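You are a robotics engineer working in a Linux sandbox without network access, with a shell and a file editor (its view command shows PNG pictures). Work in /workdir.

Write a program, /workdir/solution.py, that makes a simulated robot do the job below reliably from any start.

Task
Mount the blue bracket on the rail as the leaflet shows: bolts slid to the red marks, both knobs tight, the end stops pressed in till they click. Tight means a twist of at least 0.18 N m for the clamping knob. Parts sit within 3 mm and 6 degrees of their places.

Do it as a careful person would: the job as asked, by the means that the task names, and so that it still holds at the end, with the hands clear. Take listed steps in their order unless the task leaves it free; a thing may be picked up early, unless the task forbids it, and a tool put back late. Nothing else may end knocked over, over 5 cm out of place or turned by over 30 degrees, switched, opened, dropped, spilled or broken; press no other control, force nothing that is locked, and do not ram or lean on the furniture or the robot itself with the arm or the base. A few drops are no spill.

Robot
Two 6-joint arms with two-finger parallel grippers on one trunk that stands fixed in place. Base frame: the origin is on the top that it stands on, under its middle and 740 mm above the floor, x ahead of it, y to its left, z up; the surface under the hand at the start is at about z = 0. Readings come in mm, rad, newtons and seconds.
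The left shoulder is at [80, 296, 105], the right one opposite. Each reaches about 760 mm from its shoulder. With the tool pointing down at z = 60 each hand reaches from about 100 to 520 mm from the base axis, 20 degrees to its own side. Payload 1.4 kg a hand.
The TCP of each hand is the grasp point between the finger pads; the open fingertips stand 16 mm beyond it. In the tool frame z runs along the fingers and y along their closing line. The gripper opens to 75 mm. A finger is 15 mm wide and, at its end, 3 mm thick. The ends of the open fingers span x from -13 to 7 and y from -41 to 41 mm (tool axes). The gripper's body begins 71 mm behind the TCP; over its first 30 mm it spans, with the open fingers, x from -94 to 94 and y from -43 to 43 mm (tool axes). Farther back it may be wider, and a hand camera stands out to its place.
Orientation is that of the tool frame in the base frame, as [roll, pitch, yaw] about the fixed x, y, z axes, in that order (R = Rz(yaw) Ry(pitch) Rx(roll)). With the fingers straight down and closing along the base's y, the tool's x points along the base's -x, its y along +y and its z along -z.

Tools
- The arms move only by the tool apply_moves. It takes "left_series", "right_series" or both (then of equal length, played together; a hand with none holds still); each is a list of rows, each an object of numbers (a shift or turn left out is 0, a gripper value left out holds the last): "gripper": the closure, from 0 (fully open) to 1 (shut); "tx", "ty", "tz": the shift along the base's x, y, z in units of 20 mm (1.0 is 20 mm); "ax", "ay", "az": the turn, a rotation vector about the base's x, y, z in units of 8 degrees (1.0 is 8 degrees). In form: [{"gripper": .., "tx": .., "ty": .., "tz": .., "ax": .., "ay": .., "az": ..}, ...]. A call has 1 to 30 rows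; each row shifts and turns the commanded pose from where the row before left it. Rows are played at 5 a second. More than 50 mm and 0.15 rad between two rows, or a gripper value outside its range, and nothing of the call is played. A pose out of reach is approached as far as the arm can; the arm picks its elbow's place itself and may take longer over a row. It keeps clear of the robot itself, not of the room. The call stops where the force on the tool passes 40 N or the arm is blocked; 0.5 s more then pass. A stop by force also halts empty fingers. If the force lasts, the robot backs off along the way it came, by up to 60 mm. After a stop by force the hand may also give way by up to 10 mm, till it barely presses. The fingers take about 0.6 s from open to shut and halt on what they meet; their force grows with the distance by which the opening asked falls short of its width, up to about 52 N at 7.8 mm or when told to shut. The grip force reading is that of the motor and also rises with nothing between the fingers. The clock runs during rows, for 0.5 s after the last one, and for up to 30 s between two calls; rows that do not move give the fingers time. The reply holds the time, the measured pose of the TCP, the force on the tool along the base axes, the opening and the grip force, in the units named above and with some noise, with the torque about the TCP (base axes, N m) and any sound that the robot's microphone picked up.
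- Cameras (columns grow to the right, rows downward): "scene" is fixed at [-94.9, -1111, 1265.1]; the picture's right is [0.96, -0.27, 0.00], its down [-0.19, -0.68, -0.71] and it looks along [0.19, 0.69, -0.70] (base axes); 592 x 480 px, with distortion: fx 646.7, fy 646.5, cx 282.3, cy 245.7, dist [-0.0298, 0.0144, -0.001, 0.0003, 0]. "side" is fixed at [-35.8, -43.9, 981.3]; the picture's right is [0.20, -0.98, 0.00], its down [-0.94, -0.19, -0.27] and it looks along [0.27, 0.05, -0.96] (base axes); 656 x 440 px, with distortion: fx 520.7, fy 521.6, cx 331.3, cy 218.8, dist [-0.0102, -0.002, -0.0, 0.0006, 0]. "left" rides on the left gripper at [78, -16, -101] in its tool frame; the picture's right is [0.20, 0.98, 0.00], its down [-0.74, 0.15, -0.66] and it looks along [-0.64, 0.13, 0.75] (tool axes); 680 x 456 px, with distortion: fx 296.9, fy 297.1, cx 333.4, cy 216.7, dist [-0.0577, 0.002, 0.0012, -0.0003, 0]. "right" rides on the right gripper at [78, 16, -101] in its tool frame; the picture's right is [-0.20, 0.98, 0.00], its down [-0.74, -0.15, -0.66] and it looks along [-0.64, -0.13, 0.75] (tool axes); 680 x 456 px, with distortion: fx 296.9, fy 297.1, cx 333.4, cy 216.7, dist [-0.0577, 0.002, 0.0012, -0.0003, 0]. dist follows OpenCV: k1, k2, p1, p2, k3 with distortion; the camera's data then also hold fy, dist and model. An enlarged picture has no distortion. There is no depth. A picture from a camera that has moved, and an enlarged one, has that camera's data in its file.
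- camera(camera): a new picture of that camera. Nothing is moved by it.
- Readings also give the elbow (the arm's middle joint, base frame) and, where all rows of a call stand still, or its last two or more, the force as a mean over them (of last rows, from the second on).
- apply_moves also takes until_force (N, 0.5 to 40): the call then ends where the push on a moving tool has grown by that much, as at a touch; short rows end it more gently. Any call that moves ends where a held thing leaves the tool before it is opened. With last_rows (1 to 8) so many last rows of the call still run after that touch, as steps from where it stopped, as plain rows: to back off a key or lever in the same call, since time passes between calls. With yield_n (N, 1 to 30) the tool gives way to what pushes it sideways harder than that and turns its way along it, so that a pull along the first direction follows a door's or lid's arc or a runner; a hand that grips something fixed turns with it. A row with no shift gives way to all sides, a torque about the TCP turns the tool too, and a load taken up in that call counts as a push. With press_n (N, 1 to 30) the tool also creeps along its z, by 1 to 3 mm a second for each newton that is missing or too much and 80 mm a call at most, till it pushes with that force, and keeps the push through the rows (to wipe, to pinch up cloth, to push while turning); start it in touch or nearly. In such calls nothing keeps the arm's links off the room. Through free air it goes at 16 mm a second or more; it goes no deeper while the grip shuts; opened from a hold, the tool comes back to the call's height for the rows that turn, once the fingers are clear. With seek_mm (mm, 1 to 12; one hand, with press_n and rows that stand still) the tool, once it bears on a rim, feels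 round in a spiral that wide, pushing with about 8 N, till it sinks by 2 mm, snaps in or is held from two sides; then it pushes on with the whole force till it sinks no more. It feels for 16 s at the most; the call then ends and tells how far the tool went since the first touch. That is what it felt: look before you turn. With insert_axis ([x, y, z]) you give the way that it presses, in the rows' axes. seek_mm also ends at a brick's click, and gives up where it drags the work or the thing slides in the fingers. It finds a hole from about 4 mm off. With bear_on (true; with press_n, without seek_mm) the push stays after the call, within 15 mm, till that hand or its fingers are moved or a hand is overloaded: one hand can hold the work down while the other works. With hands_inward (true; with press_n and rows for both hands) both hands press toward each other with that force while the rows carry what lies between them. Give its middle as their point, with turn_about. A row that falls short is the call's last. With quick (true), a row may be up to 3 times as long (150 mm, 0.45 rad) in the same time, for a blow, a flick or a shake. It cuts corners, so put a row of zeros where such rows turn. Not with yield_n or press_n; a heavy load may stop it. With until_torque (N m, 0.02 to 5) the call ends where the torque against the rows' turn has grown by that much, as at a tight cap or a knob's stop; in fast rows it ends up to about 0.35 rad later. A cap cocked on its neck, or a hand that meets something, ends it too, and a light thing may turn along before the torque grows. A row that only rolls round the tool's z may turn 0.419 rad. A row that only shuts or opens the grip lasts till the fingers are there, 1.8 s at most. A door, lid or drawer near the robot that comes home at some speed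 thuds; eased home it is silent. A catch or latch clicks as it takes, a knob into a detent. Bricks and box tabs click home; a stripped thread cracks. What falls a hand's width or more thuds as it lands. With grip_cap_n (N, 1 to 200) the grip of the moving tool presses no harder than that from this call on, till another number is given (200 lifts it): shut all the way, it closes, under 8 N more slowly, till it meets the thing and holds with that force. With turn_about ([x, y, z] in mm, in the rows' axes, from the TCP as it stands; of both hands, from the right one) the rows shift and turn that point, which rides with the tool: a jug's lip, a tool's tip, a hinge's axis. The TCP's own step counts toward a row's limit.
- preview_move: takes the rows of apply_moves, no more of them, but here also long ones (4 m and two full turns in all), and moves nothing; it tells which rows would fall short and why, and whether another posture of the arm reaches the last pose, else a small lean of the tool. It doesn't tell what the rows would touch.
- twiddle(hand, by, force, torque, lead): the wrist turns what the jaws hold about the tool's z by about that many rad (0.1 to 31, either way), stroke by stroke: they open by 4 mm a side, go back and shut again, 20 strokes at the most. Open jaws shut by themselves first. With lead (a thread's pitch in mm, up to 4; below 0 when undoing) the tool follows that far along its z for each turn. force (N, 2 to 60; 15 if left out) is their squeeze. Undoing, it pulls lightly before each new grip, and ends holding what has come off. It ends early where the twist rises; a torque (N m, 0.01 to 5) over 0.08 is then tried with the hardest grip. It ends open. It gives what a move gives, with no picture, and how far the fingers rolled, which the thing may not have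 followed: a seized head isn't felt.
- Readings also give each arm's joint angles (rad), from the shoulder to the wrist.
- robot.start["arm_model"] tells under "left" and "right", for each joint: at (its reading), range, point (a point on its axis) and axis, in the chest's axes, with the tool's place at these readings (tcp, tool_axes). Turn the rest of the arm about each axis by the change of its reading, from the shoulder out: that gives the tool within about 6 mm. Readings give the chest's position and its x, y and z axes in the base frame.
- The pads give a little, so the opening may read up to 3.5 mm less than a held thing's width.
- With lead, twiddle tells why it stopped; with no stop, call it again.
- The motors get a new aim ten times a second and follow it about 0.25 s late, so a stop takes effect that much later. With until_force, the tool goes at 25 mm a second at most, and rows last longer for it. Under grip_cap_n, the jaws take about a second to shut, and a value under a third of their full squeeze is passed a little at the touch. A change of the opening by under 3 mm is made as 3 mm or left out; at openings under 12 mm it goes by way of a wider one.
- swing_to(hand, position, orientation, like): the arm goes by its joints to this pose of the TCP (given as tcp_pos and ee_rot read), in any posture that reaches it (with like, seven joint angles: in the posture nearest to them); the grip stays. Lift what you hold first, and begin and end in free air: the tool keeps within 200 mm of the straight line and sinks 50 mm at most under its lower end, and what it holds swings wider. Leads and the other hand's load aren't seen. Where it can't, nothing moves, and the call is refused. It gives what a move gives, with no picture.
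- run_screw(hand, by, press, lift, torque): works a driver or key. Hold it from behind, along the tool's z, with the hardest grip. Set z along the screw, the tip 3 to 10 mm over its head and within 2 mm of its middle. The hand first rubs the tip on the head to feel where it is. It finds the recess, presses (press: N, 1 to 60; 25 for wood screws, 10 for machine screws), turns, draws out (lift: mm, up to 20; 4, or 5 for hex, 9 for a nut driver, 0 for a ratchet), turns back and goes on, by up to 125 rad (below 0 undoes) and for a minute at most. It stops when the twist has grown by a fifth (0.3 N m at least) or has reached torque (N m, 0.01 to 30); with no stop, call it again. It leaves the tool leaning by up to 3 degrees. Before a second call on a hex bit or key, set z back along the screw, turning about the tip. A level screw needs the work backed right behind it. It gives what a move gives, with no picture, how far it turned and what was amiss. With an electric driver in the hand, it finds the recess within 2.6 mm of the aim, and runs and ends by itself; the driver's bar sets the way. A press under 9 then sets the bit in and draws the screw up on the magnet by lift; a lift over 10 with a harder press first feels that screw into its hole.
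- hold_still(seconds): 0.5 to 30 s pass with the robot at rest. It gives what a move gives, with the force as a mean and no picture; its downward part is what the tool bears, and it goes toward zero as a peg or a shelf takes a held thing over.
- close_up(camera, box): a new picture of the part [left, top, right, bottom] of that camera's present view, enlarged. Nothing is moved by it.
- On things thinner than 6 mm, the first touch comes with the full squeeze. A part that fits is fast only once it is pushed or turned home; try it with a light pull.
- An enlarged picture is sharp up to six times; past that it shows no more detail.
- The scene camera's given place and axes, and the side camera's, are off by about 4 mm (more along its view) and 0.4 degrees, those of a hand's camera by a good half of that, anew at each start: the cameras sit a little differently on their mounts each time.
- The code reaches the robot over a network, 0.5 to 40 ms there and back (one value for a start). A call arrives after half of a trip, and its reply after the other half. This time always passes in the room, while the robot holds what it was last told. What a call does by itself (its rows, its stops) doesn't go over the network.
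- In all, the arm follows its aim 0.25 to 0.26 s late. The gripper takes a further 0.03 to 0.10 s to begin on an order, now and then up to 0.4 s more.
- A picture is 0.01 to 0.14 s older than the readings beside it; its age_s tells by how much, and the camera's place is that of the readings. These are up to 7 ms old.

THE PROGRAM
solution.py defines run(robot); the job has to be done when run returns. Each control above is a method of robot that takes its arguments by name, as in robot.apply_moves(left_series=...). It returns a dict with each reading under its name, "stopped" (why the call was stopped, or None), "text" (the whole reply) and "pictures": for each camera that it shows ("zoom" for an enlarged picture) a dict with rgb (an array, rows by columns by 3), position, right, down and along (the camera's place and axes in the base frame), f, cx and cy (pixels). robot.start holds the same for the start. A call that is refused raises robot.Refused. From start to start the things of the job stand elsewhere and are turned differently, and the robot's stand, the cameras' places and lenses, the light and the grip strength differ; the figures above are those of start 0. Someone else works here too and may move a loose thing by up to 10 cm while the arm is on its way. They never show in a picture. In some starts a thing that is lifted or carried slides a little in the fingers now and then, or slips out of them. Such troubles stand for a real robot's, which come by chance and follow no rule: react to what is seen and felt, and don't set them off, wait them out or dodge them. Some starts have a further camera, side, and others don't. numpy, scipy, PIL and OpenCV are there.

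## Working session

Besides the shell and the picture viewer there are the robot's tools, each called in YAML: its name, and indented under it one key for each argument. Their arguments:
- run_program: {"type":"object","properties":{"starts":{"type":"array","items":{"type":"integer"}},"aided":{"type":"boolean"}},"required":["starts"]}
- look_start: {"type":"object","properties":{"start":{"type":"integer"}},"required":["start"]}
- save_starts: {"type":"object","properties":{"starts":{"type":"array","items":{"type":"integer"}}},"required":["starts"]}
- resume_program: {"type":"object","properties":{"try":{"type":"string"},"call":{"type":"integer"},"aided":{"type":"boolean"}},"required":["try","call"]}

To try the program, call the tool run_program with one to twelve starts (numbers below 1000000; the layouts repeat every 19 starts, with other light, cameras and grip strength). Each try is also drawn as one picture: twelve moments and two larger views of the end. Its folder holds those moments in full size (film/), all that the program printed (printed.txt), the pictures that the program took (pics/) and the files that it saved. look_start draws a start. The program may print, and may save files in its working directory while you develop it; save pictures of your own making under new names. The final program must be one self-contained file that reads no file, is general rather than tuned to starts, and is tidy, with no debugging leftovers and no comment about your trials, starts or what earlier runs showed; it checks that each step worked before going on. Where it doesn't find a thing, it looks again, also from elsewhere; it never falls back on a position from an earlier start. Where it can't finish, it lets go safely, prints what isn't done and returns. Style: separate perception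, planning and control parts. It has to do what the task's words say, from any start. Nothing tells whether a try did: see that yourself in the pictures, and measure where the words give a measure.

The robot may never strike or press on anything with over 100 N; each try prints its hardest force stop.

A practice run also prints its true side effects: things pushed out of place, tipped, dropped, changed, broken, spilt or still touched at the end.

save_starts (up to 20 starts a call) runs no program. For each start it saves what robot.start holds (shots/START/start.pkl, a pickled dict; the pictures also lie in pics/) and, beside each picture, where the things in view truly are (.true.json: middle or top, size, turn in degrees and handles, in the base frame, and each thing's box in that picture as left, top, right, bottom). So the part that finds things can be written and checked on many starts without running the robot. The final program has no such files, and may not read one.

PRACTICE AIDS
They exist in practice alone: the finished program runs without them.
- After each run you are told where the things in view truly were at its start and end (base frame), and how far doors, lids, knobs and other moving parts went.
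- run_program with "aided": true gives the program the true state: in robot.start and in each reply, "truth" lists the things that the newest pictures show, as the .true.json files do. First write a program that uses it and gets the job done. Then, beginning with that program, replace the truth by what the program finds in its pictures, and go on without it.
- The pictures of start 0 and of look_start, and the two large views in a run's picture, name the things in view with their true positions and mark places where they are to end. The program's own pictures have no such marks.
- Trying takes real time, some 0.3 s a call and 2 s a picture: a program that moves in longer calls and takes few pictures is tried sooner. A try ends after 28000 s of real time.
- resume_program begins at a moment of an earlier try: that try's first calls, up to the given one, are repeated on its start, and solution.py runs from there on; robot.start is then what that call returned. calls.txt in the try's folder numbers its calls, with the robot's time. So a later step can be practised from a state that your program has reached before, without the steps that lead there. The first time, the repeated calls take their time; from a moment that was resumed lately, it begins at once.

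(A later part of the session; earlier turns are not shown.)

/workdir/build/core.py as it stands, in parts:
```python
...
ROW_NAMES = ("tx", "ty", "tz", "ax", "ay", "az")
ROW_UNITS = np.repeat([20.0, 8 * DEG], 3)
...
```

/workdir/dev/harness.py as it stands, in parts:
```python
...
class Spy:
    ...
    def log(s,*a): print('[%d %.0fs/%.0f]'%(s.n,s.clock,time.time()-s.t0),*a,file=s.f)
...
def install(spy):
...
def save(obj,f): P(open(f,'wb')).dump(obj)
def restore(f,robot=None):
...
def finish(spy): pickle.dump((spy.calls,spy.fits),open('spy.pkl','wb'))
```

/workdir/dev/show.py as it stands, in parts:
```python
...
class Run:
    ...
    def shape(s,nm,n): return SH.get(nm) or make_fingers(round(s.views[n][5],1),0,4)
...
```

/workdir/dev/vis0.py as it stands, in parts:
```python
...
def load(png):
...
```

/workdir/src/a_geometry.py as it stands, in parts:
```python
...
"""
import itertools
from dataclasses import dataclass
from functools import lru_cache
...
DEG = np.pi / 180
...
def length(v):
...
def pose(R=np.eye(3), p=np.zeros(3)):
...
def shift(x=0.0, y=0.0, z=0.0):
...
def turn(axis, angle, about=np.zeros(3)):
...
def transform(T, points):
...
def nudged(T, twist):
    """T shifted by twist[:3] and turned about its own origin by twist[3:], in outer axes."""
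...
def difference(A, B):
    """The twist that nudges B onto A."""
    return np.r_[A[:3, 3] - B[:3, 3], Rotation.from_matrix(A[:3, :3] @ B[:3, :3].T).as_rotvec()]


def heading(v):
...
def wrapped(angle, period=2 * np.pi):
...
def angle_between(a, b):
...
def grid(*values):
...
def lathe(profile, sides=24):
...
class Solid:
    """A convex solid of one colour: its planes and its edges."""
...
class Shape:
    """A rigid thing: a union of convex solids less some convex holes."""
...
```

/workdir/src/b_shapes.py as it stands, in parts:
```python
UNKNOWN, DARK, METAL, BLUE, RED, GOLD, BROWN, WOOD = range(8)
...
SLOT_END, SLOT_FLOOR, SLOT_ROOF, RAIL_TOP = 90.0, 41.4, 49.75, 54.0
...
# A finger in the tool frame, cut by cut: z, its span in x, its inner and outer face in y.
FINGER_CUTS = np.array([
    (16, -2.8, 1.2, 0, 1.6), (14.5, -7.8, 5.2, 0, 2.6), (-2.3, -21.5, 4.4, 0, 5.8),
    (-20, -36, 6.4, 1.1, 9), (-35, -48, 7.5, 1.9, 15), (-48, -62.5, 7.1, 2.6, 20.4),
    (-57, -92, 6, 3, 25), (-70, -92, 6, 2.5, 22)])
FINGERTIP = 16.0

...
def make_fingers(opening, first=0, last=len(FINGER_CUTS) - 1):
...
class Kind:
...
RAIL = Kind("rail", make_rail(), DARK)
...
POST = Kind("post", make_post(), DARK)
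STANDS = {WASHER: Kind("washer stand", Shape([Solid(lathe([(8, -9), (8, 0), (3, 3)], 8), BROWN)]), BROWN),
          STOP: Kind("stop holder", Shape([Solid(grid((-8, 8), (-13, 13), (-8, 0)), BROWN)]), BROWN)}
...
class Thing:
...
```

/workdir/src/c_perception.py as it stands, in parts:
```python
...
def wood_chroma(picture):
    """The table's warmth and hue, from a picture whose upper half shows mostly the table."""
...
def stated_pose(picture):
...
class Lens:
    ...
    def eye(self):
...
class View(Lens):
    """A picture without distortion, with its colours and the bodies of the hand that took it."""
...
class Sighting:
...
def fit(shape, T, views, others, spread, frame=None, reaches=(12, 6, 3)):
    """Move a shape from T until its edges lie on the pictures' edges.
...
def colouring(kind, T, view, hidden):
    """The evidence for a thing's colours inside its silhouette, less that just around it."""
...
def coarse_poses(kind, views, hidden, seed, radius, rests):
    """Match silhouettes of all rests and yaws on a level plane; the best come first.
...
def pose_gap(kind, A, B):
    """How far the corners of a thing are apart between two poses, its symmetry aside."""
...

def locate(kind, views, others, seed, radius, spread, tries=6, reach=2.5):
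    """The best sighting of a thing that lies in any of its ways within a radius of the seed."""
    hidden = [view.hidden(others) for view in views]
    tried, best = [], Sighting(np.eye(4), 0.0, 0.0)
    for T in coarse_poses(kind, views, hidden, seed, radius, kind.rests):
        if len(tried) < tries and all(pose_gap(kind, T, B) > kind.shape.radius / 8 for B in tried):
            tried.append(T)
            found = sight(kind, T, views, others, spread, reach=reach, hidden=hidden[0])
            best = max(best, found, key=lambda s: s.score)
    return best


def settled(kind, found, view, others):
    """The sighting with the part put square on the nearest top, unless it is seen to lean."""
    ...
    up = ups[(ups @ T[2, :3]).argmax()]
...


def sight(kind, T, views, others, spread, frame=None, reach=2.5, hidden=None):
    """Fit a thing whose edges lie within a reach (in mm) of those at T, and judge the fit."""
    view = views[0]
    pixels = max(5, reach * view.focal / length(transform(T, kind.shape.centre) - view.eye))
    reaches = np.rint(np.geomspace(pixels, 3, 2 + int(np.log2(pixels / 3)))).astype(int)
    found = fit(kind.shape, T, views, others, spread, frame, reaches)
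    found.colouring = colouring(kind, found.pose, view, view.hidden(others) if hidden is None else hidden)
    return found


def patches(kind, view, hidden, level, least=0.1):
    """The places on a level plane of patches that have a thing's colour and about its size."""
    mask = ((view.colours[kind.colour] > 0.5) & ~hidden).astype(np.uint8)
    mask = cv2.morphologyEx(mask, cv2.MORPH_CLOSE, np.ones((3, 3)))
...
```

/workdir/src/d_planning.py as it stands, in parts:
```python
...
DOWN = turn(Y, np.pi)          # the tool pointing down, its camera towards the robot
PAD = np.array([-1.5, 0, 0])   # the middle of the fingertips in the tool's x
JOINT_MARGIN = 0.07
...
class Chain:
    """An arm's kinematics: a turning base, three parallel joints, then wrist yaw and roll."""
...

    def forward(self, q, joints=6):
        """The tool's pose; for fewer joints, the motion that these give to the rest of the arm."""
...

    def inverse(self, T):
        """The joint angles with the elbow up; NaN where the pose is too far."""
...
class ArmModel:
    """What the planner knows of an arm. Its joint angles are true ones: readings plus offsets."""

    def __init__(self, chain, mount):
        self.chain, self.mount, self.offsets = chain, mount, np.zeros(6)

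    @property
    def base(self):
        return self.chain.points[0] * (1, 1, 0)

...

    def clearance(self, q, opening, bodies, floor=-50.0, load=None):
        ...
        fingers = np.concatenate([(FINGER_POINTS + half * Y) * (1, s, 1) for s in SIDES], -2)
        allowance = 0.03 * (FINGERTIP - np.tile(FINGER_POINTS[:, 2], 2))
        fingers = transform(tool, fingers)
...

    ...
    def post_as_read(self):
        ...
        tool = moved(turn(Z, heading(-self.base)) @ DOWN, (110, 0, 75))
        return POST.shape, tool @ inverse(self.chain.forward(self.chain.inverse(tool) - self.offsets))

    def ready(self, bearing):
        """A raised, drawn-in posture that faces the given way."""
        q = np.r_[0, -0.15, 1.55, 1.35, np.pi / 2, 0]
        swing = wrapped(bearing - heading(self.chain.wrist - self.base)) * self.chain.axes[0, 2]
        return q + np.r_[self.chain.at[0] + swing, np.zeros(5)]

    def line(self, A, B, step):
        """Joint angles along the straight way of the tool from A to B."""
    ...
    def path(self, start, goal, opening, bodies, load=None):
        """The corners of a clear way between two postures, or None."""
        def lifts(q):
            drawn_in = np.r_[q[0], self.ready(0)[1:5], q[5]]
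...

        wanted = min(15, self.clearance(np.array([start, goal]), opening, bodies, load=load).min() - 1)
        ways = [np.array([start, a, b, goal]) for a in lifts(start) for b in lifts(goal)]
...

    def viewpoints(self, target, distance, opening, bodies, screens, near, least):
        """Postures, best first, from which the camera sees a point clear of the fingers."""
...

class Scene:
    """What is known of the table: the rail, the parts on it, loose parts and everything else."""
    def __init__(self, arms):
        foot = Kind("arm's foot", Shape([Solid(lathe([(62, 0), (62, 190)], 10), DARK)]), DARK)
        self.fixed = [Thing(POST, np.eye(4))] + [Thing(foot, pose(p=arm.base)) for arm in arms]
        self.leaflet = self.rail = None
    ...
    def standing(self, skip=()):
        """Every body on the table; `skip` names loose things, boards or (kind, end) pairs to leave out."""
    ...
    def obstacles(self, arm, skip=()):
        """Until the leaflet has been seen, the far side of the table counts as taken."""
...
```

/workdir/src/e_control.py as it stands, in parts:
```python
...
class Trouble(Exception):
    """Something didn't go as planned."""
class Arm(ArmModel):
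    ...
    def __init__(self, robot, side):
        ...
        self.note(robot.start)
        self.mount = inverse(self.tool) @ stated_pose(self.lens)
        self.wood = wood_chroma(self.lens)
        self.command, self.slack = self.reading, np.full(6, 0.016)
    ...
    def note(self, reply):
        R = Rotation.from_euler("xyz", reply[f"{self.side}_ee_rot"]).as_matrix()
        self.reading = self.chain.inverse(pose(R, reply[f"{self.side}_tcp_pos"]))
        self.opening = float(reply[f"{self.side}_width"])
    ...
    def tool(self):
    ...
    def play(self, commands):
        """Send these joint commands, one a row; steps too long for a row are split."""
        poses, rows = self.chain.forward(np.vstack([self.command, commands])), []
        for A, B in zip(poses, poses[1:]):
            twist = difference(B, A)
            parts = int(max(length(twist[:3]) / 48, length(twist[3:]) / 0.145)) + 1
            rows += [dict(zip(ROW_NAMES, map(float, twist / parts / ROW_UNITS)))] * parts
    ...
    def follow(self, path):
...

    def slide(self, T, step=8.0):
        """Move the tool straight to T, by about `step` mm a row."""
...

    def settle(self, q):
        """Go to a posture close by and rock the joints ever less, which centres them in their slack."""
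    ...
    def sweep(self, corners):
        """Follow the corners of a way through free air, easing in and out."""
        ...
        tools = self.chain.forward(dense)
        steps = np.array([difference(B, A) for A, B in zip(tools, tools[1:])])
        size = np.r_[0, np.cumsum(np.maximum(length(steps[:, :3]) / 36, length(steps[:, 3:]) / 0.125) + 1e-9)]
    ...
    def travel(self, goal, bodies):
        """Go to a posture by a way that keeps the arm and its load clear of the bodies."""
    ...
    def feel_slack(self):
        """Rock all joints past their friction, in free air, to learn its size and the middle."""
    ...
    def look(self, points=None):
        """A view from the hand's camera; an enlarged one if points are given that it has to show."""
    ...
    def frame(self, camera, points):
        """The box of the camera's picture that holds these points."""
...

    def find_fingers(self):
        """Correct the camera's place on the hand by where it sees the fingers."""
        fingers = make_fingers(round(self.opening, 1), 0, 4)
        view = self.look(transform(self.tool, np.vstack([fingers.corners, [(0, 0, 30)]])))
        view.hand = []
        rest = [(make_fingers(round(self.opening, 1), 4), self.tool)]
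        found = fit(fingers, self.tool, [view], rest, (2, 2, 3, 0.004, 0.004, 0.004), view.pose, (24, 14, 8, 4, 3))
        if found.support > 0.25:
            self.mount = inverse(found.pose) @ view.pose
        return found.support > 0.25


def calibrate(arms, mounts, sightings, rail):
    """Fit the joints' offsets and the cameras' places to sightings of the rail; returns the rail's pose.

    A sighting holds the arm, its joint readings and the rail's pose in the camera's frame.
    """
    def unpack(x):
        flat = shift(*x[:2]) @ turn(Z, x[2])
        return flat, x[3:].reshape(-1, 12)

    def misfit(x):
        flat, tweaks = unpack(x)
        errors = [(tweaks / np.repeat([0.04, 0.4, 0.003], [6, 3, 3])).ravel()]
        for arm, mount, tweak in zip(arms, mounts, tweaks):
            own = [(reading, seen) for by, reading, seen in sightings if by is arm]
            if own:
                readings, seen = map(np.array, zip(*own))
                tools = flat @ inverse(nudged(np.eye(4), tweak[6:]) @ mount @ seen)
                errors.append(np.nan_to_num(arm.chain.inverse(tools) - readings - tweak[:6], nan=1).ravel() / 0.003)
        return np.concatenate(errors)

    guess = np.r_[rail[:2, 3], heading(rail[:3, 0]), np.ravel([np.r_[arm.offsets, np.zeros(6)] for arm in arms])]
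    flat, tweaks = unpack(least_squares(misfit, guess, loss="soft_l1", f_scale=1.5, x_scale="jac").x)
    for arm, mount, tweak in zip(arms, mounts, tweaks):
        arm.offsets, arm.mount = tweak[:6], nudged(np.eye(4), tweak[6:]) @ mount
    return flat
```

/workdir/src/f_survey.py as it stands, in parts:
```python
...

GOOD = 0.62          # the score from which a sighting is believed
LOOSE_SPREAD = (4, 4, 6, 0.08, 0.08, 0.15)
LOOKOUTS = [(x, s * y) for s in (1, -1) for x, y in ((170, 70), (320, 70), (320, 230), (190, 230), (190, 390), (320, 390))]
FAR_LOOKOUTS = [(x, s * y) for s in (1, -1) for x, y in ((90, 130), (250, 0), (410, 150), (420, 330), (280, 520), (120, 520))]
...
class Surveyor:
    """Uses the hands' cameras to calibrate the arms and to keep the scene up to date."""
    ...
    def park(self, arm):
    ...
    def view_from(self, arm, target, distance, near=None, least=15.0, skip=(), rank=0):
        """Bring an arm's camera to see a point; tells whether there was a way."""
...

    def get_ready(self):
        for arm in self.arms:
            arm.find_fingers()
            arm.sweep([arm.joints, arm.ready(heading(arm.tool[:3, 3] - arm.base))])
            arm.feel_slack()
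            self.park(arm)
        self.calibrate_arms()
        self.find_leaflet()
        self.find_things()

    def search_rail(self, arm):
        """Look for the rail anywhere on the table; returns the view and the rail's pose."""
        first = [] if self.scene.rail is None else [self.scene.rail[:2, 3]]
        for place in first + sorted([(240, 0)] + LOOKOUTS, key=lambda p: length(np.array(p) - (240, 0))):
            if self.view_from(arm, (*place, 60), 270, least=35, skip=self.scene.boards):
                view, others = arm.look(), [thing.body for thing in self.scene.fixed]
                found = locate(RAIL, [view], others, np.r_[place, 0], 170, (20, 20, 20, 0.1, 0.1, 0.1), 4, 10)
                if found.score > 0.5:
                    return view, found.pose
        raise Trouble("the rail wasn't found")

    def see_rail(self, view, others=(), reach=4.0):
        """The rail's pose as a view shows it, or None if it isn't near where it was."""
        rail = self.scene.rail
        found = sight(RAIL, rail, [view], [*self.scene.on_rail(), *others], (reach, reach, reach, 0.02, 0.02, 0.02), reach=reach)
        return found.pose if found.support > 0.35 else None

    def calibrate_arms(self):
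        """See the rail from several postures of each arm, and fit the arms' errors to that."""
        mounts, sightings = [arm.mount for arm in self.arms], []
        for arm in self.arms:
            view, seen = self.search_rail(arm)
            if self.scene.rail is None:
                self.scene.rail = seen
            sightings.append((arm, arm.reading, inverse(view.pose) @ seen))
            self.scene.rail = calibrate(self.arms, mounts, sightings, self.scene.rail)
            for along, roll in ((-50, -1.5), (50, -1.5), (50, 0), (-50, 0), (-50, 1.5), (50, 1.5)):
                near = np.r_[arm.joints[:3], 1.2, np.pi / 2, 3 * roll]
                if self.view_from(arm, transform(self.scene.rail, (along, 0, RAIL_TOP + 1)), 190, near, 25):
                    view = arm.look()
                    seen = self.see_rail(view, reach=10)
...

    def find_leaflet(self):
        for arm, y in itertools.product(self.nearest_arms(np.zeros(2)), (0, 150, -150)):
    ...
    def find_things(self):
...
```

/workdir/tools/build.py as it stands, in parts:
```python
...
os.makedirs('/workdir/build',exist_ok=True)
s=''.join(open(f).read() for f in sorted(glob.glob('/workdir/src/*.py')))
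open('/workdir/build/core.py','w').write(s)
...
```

View /workdir/tmp/a.png

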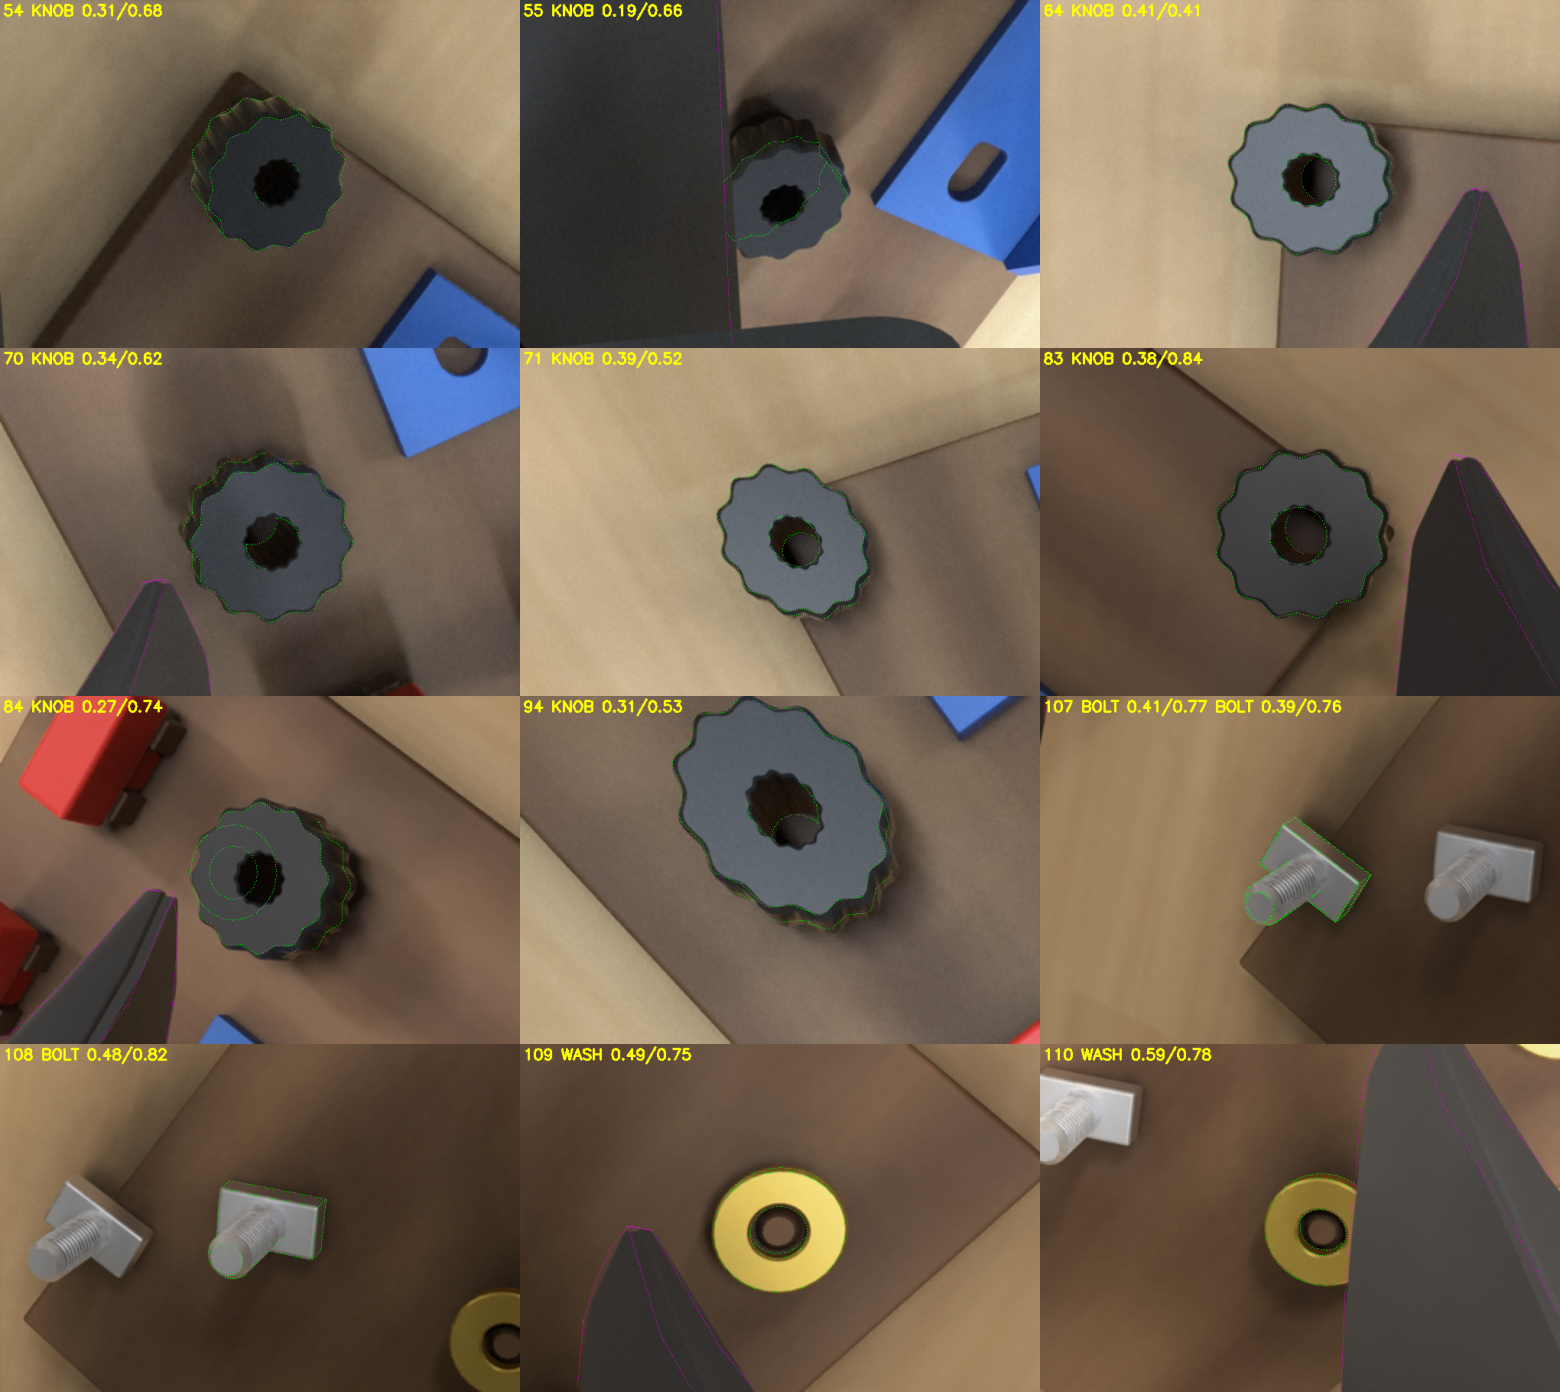

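```bash
cd /workdir; python - <<'E'
import re
def sub(f,a,b,n=1):
    s=open(f).read(); assert s.count(a)>=1,(f,a); open(f,'w').write(s.replace(a,b) if n==0 else s.replace(a,b,n))
A,B,C,D,Ec,F=['src/'+x for x in('a_geometry.py','b_shapes.py','c_perception.py','d_planning.py','e_control.py','f_survey.py')]
sub(A,'import itertools\n','import copy\nimport itertools\n')
sub(A,'''    return np.r_[A[:3, 3] - B[:3, 3], Rotation.from_matrix(A[:3, :3] @ B[:3, :3].T).as_rotvec()]''',
'''    turned = Rotation.from_matrix(A[..., :3, :3] @ np.swapaxes(B[..., :3, :3], -1, -2)).as_rotvec()
    return np.concatenate([A[..., :3, 3] - B[..., :3, 3], turned], -1)


def flattened(T):
    """The pose put upright on the table."""
    return shift(*T[:2, 3]) @ turn(Z, heading(T[:3, 0]))''')
sub(D,'''    def forward(self, q, joints=6):''','''    def corrected(self, stand, flange):
        """This chain with its stand and its tool moved a little."""
        chain = copy.copy(self)
        chain.points, chain.wrist = transform(stand, self.points), transform(stand, self.wrist)
        chain.axes, chain.home = self.axes @ stand[:3, :3].T, stand @ self.home @ flange
        return chain

    def forward(self, q, joints=6):''')
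sub(D,'''    """What the planner knows of an arm. Its joint angles are true ones: readings plus offsets."""

    def __init__(self, chain, mount):
        self.chain, self.mount, self.offsets = chain, mount, np.zeros(6)''','''    """What the planner knows of an arm.

    The robot reads and commands poses by the nominal chain. The planner works with the
    calibrated chain and with true joint angles, which are the readings plus offsets.
    """

    def __init__(self, chain, mount):
        self.nominal, self.chain, self.mount, self.offsets = chain, chain, mount, np.zeros(6)''')
sub(D,'inverse(self.chain.forward(self.chain.inverse(tool) - self.offsets))','inverse(self.nominal.forward(self.chain.inverse(tool) - self.offsets))')
sub(D,'swing = wrapped(bearing - heading(self.chain.wrist - self.base)) * self.chain.axes[0, 2]','swing = wrapped(bearing - heading(self.chain.wrist - self.base))')
sub(D,'''class Scene:''','''def far_apart(postures, start, count):
    """Some of the postures that differ as much as can be, in a short order from the start."""
    chosen, way = [start], [start]
    for _ in range(min(count, len(postures))):
        gaps = length((postures[:, None] - chosen) * (1.5, 2, 2, 2, 2, 0.6)).min(1)
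        chosen.append(postures[gaps.argmax()])
    del chosen[0]
    while chosen:
        way.append(chosen.pop(length(np.array(chosen) - way[-1]).argmin()))
    return way[1:]


class Scene:''')
sub(D,'''        foot = Kind("arm's foot", Shape([Solid(lathe([(62, 0), (62, 190)], 10), DARK)]), DARK)
        self.fixed = [Thing(POST, np.eye(4))] + [Thing(foot, pose(p=arm.base)) for arm in arms]''','''        self.fixed = [Thing(POST, np.eye(4))] + [Thing(FOOT, pose(p=arm.base)) for arm in arms]''')
sub(B,'''STANDS = {''','''FOOT = Kind("arm's foot", Shape([Solid(lathe([(62, 0), (62, 190)], 10), DARK),
                                 Solid(grid((-48, 48), (-110, 110), (0, 8)), DARK)]), DARK)
STANDS = {''')
sub(Ec,'self.reading = self.chain.inverse(pose(R','self.reading = self.nominal.inverse(pose(R')
sub(Ec,'poses, rows = self.chain.forward(np.vstack([self.command, commands])), []\n        for A, B in zip(poses, poses[1:]):\n            twist = difference(B, A)\n','poses, rows = self.nominal.forward(np.vstack([self.command, commands])), []\n        for twist in difference(poses[1:], poses[:-1]):\n')
sub(Ec,'steps = np.array([difference(B, A) for A, B in zip(tools, tools[1:])])','steps = difference(tools[1:], tools[:-1])')
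s=open(Ec).read(); i=s.index('    def find_fingers')
s=s[:i]+'''    def find_fingers(self):
        """Correct the camera's place on the hand by where it sees the fingers, if it sees them better."""
        fingers = make_fingers(round(self.opening, 1), 0, 4)
        view = self.look(transform(self.tool, np.vstack([fingers.corners, [(0, 0, 30)]])))
        view.hand = []
        rest = [(make_fingers(round(self.opening, 1), 4), self.tool)]
        found = fit(fingers, self.tool, [view], rest, (2, 2, 3, 0.002, 0.002, 0.002), view.pose, (24, 14, 8, 4, 3))
        if found.support > self.mount_support:
            self.mount, self.mount_support = inverse(found.pose) @ view.pose, found.support


def calibrate(arms, sightings, rail):
    """Fit each arm's joint offsets, stand and flange to sightings of the rail.

    A sighting holds the arm, its joint readings and the rail's pose in the camera's frame.
    Returns the rail's pose and the typical misfit in mm.
    """
    spreads = np.r_[0.015, 0.015, 0.015, 0.05, 0.04, 0.05, [20] * 3, 0.015, 0.015, 0.002, [1.2] * 3, [0.005] * 3]
    top = shift(z=RAIL_TOP)

    def unpack(x):
        tweaks = x[3:].reshape(len(arms), -1) * spreads
        chains = [arm.nominal.corrected(nudged(arm.nominal.home, tweak[6:12]) @ inverse(arm.nominal.home),
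                                        nudged(np.eye(4), tweak[12:])) for arm, tweak in zip(arms, tweaks)]
        return shift(*x[:2]) @ turn(Z, x[2]), chains, tweaks[:, :6]

    def misfit(x):
        flat, chains, offsets = unpack(x)
        seen, read = [], []
        for arm, chain, offset in zip(arms, chains, offsets):
            read.append((chain.forward(chain.at + offset) - arm.nominal.home)[:3, 3] / 2.5)
            own = [(reading, found) for by, reading, found in sightings if by is arm]
            if own:
                readings, found = map(np.array, zip(*own))
                seen.append(difference(chain.forward(readings + offset) @ arm.mount @ found @ top, flat @ top))
        return np.concatenate([(np.vstack(seen) / np.repeat([0.8, 0.005], 3)).ravel(), *read, x[3:]])

    guess = np.r_[rail[:2, 3], heading(rail[:3, 0]), np.zeros(len(arms) * len(spreads))]
    best = least_squares(misfit, guess, loss="soft_l1", f_scale=2.0, x_scale="jac", ftol=1e-4)
    flat, chains, offsets = unpack(best.x)
    for arm, chain, offset in zip(arms, chains, offsets):
        arm.chain, arm.offsets = chain, offset
    return flat, 0.8 * np.percentile(length(best.fun[:6 * len(sightings)].reshape(-1, 6)[:, :3]), 80)
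'''
open(Ec,'w').write(s)
sub(Ec,'''        self.mount = inverse(self.tool) @ stated_pose(self.lens)
''','''        self.mount, self.mount_support = inverse(self.tool) @ stated_pose(self.lens), 0.15
''')
E
python tools/build.py; cat > dev/c5.py <<'E'
import sys; sys.path.insert(0,'/workdir/dev')
from show import *
for st in (0,3,13):
  d=f'/workdir/runs/015_start{st}'; S=restore(d+'/state.pkl'); D=pickle.load(open(d+'/cal.pkl','rb'))
  for a in S.arms: a.nominal=a.chain
  for n in (6,9,12,30):
    sg=[];rest=[]
    for a in S.arms:
        rows=[x for x in D if x[0]==a.side and x[4]>0.47]; q=np.array([x[1] for x in rows]); ch=far_apart(q,q[0],n)
        for x in rows: (sg if any((x[1]==c).all() for c in ch) or x is rows[0] else rest).append((a,x[1],x[3]))
    t=time.time(); rail,m=calibrate(S.arms,sg,S.scene.rail); t=time.time()-t
    e=np.array([difference(a.chain.forward(q+a.offsets)@a.mount@s@shift(z=54),rail@shift(z=54)) for a,q,s in rest or sg])
    print(st,n,'%.1fs'%t,rail[:2,3],'%.1f'%(heading(rail[:3,0])/DEG),'mis %.1f'%m,'test',np.percentile(length(e[:,:3]),[50,90]),np.percentile(length(e[:,3:]),[50,90])*1000,*[np.round(a.offsets*1000).astype(int) for a in S.arms])
E
python dev/c5.py
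cat > dev/f2.py <<'E'
import sys; sys.path.insert(0,'/workdir/dev')
from show import *
out=[]
for i in range(19):
    s=pickle.load(open(f'/workdir/shots/{i}/start.pkl','rb'))
    for h in('left','right'):
        T=pose(Rotation.from_euler('xyz',s[h+'_ee_rot']).as_matrix(),s[h+'_tcp_pos']); p=s['pictures'][h]; m=inverse(T)@stated_pose(p)
        v=View(p,m,wood_chroma(p),[]); o=round(s[h+'_width'],1)
        f=fit(make_fingers(o,0,4),np.eye(4),[v],[(make_fingers(o,4),np.eye(4))],(2,2,3,.002,.002,.002),m,(12,8,5,3,2))
        out.append(np.r_[f.support,m[:3,3],f.pose[:3,3]+0*m[:3,3],transform(f.pose,(0,0,8))-(0,0,8)])
out=np.array(out); np.set_printoptions(precision=2); print(out[:,0]); g=out[:,0]>0.25; print(out[g].mean(0),out[g].std(0),g.sum())
E
python dev/f2.py
```

```text
1424 lines
0 6 1.1s [197.2  46.4] 178.8 mis 1.3 test [1.3 2. ] [ 7.3 12.4] [  0   9  -1  14 -30 -38] [ -4  11   1 -75 -36  46]
0 9 1.0s [198.   46.1] 178.9 mis 1.5 test [1.1 1.7] [ 6.2 11. ] [ -3   8  -2  14 -29 -39] [ -6  11  -2 -71 -37  43]
0 12 0.8s [198.6  46.2] 179.0 mis 1.6 test [1.1 1.5] [6.  9.9] [ -5   7  -1  13 -29 -40] [ -8   7  -3 -70 -37  39]
0 30 1.1s [199.2  46.1] 179.0 mis 1.4 test [0.9 1.7] [ 5.4 10. ] [ -8   5   2  12 -29 -42] [-10   5  -7 -67 -36  38]
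3 6 0.7s [203.3 -20.8] -10.8 mis 1.2 test [1.5 2.5] [ 7.  14.2] [  7  12  -5  40   3 -19] [  7   8  -2 -35   4 -32]
3 9 0.6s [203.4 -20.3] -11.0 mis 1.5 test [1.3 2.4] [ 6.6 16.1] [  6   9  -1  38   3 -22] [  5   9  -2 -36   3 -30]
3 12 0.7s [203.4 -20.3] -10.9 mis 1.6 test [1.1 1.9] [ 7.5 14.7] [  6  10   1  36   2 -21] [  5   8  -1 -38   2 -30]
3 30 0.9s [203.8 -20.6] -10.8 mis 1.5 test [1.2 1.7] [ 6.4 10. ] [  4  12  -1  38   2 -22] [  4   7  -2 -35   2 -32]
13 6 0.6s [234.2  40.4] -4.3 mis 1.2 test [1.2 1.9] [ 7.2 11.3] [  3  -6   5  19 -18  31] [ -9   0  -3  20 -28  13]
13 9 0.8s [234.   40.6] -4.1 mis 1.3 test [1.1 1.7] [ 7.2 10.9] [  3  -5  -2  26 -20  33] [-10   1  -1  16 -28   8]
13 12 0.8s [234.4  40.9] -4.1 mis 1.4 test [1.1 1.8] [ 6.8 11.4] [  2  -6  -5  29 -20  32] [-11   2   0  15 -28   7]
13 30 0.9s [234.6  41.4] -4.2 mis 1.3 test [1.  1.5] [ 5.6 11. ] [  2  -6  -3  29 -20  30] [-13   2  -1  15 -30   8]
[0.34 0.35 0.39 0.3  0.41 0.36 0.33 0.39 0.29 0.25 0.29 0.3  0.32 0.42 0.35 0.29 0.37 0.32 0.27 0.29 0.33 0.27 0.32 0.25 0.32 0.27 0.28 0.2  0.33 0.27 0.39 0.26 0.26 0.31 0.36 0.25 0.32 0.28]
[   0.32   78.28   -0.94 -100.95    1.05   -0.64   -0.41    1.05   -0.64   -0.41] [ 0.05  0.47 16.2   0.28  2.18  1.59  2.4   2.19  1.59  2.4 ] 36
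```

```bash
cd /workdir; cat > dev/k1.py <<'E'
import sys; sys.path.insert(0,'/workdir/dev')
from show import *
np.set_printoptions(precision=2)
def jac(ch,q):
    T=ch.forward(q); return np.array([difference(ch.forward(q+1e-5*e),T)/1e-5 for e in np.eye(6)]).T*np.array([1e-3]*3+[1]*3)[:,None]
for st in (0,3,13):
    r=Run(f'015_start{st}'); s=pickle.load(open(f'/workdir/shots/{st}/start.pkl','rb'))
    for h in('left','right'):
        ch=Chain(s,h); C=pose(Rotation.from_euler('xyz',s[h+'_ee_rot']).as_matrix(),s[h+'_tcp_pos']); E=[];Tq=[]
        for n,name,k,rep in r.calls:
            if name=='apply_moves' and h+'_series' in k:
                for row in k[h+'_series']: C=nudged(C,np.array([row.get(x,0) for x in ROW_NAMES])*ROW_UNITS)
                q=ch.inverse(pose(Rotation.from_euler('xyz',rep[h+'_ee_rot']).as_matrix(),rep[h+'_tcp_pos']))
                E.append(ch.inverse(C)-q); Tq.append(jac(ch,q).T@np.r_[rep[h+'_wrist_force'],rep[h+'_ft_torque']])
        E,Tq=np.array(E),np.array(Tq)
        print(st,h,'K',np.array([np.polyfit(E[:,j],Tq[:,j],1)[0] for j in range(6)]),'corr',np.array([np.corrcoef(E[:,j],Tq[:,j])[0,1] for j in range(6)]),'fric',(Tq[3]-Tq[2])/2,'slack',(E[3]-E[2])*500)
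E
python dev/k1.py
```

```text
0 left K [ -4.51  19.27 -53.68  27.69  -5.67  -1.28] corr [-0.11  0.67 -0.78  0.62 -0.33 -0.22] fric [-0.22  0.44  1.39  0.85  0.2  -0.09] slack [  7.98  16.55 -18.61  16.52 -12.43  14.93]
0 right K [-15.55   3.49 -42.7   19.69 -11.92  -5.22] corr [-0.25  0.12 -0.56  0.38 -0.61 -0.56] fric [-0.18  0.46  1.23  0.7   0.19 -0.08] slack [  9.45  11.88 -19.7   18.65 -13.71  17.32]
3 left K [-24.26  10.95 -61.64  19.48  -6.03  -3.58] corr [-0.52  0.29 -0.59  0.29 -0.23 -0.29] fric [-0.22  0.52  1.45  0.85  0.21 -0.08] slack [  3.86  12.66 -18.26  18.48 -15.01   9.38]
3 right K [-22.76   8.15 -69.48  26.16  -1.2   -5.03] corr [-0.49  0.25 -0.75  0.42 -0.05 -0.46] fric [-0.24  0.45  1.29  0.76  0.2  -0.1 ] slack [  5.64  12.76 -15.01  12.67 -11.68  10.96]
13 left K [-12.06  27.26 -80.33  32.91  -7.58  -6.06] corr [-0.23  0.56 -0.85  0.66 -0.33 -0.47] fric [-0.2   0.69  1.58  0.82  0.21 -0.1 ] slack [  8.21  12.55 -18.07  18.87 -11.05  12.4 ]
13 right K [-38.94  12.17 -64.22  21.89 -12.15  -4.93] corr [-0.52  0.31 -0.66  0.33 -0.42 -0.34] fric [-0.36  0.44  1.38  0.85  0.26 -0.08] slack [  6.68  13.36 -17.26  16.71 -12.04   7.77]
```

```bash
cd /workdir; cat > dev/ed.py <<'E'
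def sub(f,a,b,n=1):
    s=open(f).read(); assert s.count(a)>=1,(f,a); open(f,'w').write(s.replace(a,b) if n==0 else s.replace(a,b,n))
def cut(f,a,b,new):
    "replace from marker a up to marker b (None: the end)"
    s=open(f).read(); i=s.index(a); j=len(s) if b is None else s.index(b,i+1); open(f,'w').write(s[:i]+new+s[j:])
A,B,C,D,Ec,F,G=['/workdir/src/'+x for x in('a_geometry.py','b_shapes.py','c_perception.py','d_planning.py','e_control.py','f_survey.py','g_job.py')]
E
python - <<'E'
import sys; sys.path.insert(0,'dev')
from ed import *
cut(B,'FINGER_CUTS = ','FINGERTIP','''FINGER_CUTS = np.array([
    (16, -1.8, 2.2, 0, 1.6), (14.5, -6.8, 6.2, 0, 2.6), (-2.3, -20.5, 5.4, 0, 5.8),
    (-20, -35, 7.4, 1.1, 9), (-35, -47, 8.5, 1.9, 15), (-48, -61.5, 8.1, 2.6, 20.4),
    (-57, -91, 7, 3, 25), (-70, -91, 7, 2.5, 22)])
''')
sub(D,'PAD = np.array([-1.5, 0, 0]) ','PAD = np.array([-1.0, 0, 0]) ')
cut(C,'def locate(','def settled(','''def locate(kind, views, others, seed, radius, spread, tries=5, reach=2.5):
    """The best sighting of a thing that lies in any of its ways within a radius of the seed."""
    hidden = [view.hidden(others) for view in views]
    tried, best = [], Sighting(np.eye(4), 0.0, 0.0)
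    for T in coarse_poses(kind, views, hidden, seed, radius, kind.rests):
        new_rest = all(abs(T[2, 2] - B[2, 2]) > 1e-3 for B in tried)
        if new_rest or len(tried) < tries and all(pose_gap(kind, T, B) > kind.shape.radius / 12 for B in tried):
            tried.append(T)
            found = sight(kind, T, views, others, spread, reach=reach, hidden=hidden[0])
            best = max(best, found, key=lambda s: s.score)
    return best


''')
cut(C,'def sight(','def patches(','''def sight(kind, T, views, others, spread, frame=None, reach=2.5, hidden=None):
    """Fit a thing whose edges lie within a reach (in mm) of those at T, and judge the fit."""
    view = views[0]
    scale = view.focal / length(transform(T, kind.shape.centre) - view.eye)
    finest = max(3, 0.8 * scale)
    widest = max(1.5 * finest, reach * scale)
    reaches = np.rint(np.geomspace(widest, finest, 2 + int(np.log2(widest / finest)))).astype(int)
    found = fit(kind.shape, T, views, others, spread, frame, reaches)
    found.colouring = colouring(kind, found.pose, view, view.hidden(others) if hidden is None else hidden)
    return found


''')
sub(C,'''def locate(''','''def nearest_alike(kind, T, like):
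    """Of the poses that look the same as T, the one turned most like another."""
    alike = T @ kind.alike()
    return alike[(alike[:, :3, :3] * like[:3, :3]).sum((1, 2)).argmax()]


def locate(''')
cut(Ec,'    def slide(','    def settle(','''    def slide(self, *goals, step=8.0):
        """Move the tool straight from pose to pose, by about `step` mm a row."""
        self.follow(np.vstack([self.line(A, B, step) for A, B in zip((self.tool, *goals), goals)]))

    def lower(self, depth):
        """Sink by the shoulder alone; friction holds the other joints, so the tool doesn't stray."""
        shoulder = np.eye(6)[1]
        sinking = (self.tool - self.chain.forward(self.joints + 0.01 * shoulder))[2, 3] / 0.01
        self.follow(self.joints + np.linspace(0, depth / sinking, 2 + int(depth / 2.5))[1:, None] * shoulder)

''')
cut(D,'        def lifts(q):','        wanted = ','''        far = length((self.chain.forward(start) - self.chain.forward(goal))[:3, 3]) > 50

        def lifts(q):
            drawn_in = np.r_[q[0], self.ready(0)[1:5], q[5]]
            raised = [q - (0, angle, 0, 0, 0, 0) for angle in (0, 0.12, 0.3)]
            return [r for r in raised if not far or self.chain.forward(r)[2, 3] > 100] + [drawn_in]

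''')
cut(F,'    def get_ready(self):','    def find_leaflet','''    def get_ready(self):
        for arm in self.arms:
            arm.find_fingers()
            arm.sweep([arm.joints, arm.ready(heading(arm.tool[:3, 3] - arm.base))])
            arm.feel_slack()
            self.park(arm)
        if not any(self.calibrate_arms() for _ in range(3)):
            raise Trouble("the arms couldn't be calibrated")
        self.find_leaflet()
        self.find_things()

    def search_rail(self, arm):
        """Look for the rail anywhere on the table; returns the view and the rail's pose."""
        first = [] if self.scene.rail is None else [self.scene.rail[:2, 3]]
        for place in first + sorted([(240, 0)] + LOOKOUTS, key=lambda p: length(np.array(p) - (240, 0))):
            if self.view_from(arm, (*place, 60), 270, least=35, skip=self.scene.boards):
                view, others = arm.look(), [thing.body for thing in self.scene.fixed]
                found = locate(RAIL, [view], others, np.r_[place, 0], 170, RAIL_SPREAD, 4, 10)
                if found.score > GOOD:
                    return view, found.pose
        raise Trouble("the rail wasn't found")

    def calibrate_arms(self):
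        """See the rail from very different postures and fit the arms' errors to that; tells if it fits."""
        scene, sightings = self.scene, []
        for arm in self.arms:
            view, seen = self.search_rail(arm)
            scene.rail = flattened(seen) if scene.rail is None else scene.rail
            bodies, target = scene.obstacles(arm), transform(scene.rail, (0, 0, RAIL_TOP + 1))
            postures = [q for distance in (170, 230, 300) for q in
                        arm.viewpoints(target, distance, arm.opening, bodies, scene.standing(), arm.joints, 30)]
            for k, q in enumerate([None] + far_apart(np.array(postures), arm.joints, 8)):
                if q is not None:
                    view, seen = self.rail_from(arm, q)
                if seen is not None:
                    sightings.append((arm, arm.reading, inverse(view.pose) @ seen))
                    if k < 4:
                        arm.find_fingers()
                    scene.rail, misfit = calibrate(self.arms, sightings, scene.rail)
        return misfit < 3 and all(sum(by is arm for by, _, _ in sightings) >= 6 for arm in self.arms)

    def rail_from(self, arm, posture):
        """A view of the rail from a posture and the rail's pose in it, if it is seen."""
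        try:
            arm.travel(posture, self.scene.obstacles(arm))
        except Trouble:
            return None, None
        view, others, rail = arm.look(), [thing.body for thing in self.scene.fixed], self.scene.rail
        found = sight(RAIL, rail, [view], others, (10, 10, 10, 0.04, 0.04, 0.04), reach=12)
        if found.score < 0.8:
            anew = locate(RAIL, [view], others, rail[:3, 3], 60, RAIL_SPREAD, 4, 10)
            found = max(found, anew, key=lambda s: s.score)
        return view, found.pose if found.score > GOOD else None

''')
sub(F,'LOOKOUTS = [(x','RAIL_SPREAD = (20, 20, 20, 0.1, 0.1, 0.1)\nLOOKOUTS = [(x')
sub(F,'GOOD = 0.62 ','GOOD = 0.66 ')
E
python tools/build.py; cat > solution.py <<'E'
import sys; sys.path.insert(0,'/workdir/dev')
from harness import *
def run(robot):
    spy=Spy(robot); install(spy)
    try:
        s=core.Surveyor(spy)
        s.get_ready()
        for a in s.arms: spy.log(a.side,'slack',a.slack*1000,'offsets',a.offsets*1000,'wood',np.array(a.wood)*100,a.mount_support)
        for t in s.scene.loose+s.scene.boards+[s.scene.leaflet]:
            if t: spy.log('THING',t.kind.name,t.centre,'tilt %.0f'%(core.angle_between(t.pose[:3,2],core.Z)/core.DEG))
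        save(s,'state.pkl')
    except Exception: spy.log(traceback.format_exc())
    finish(spy)
E
```

```text
1451 lines
```

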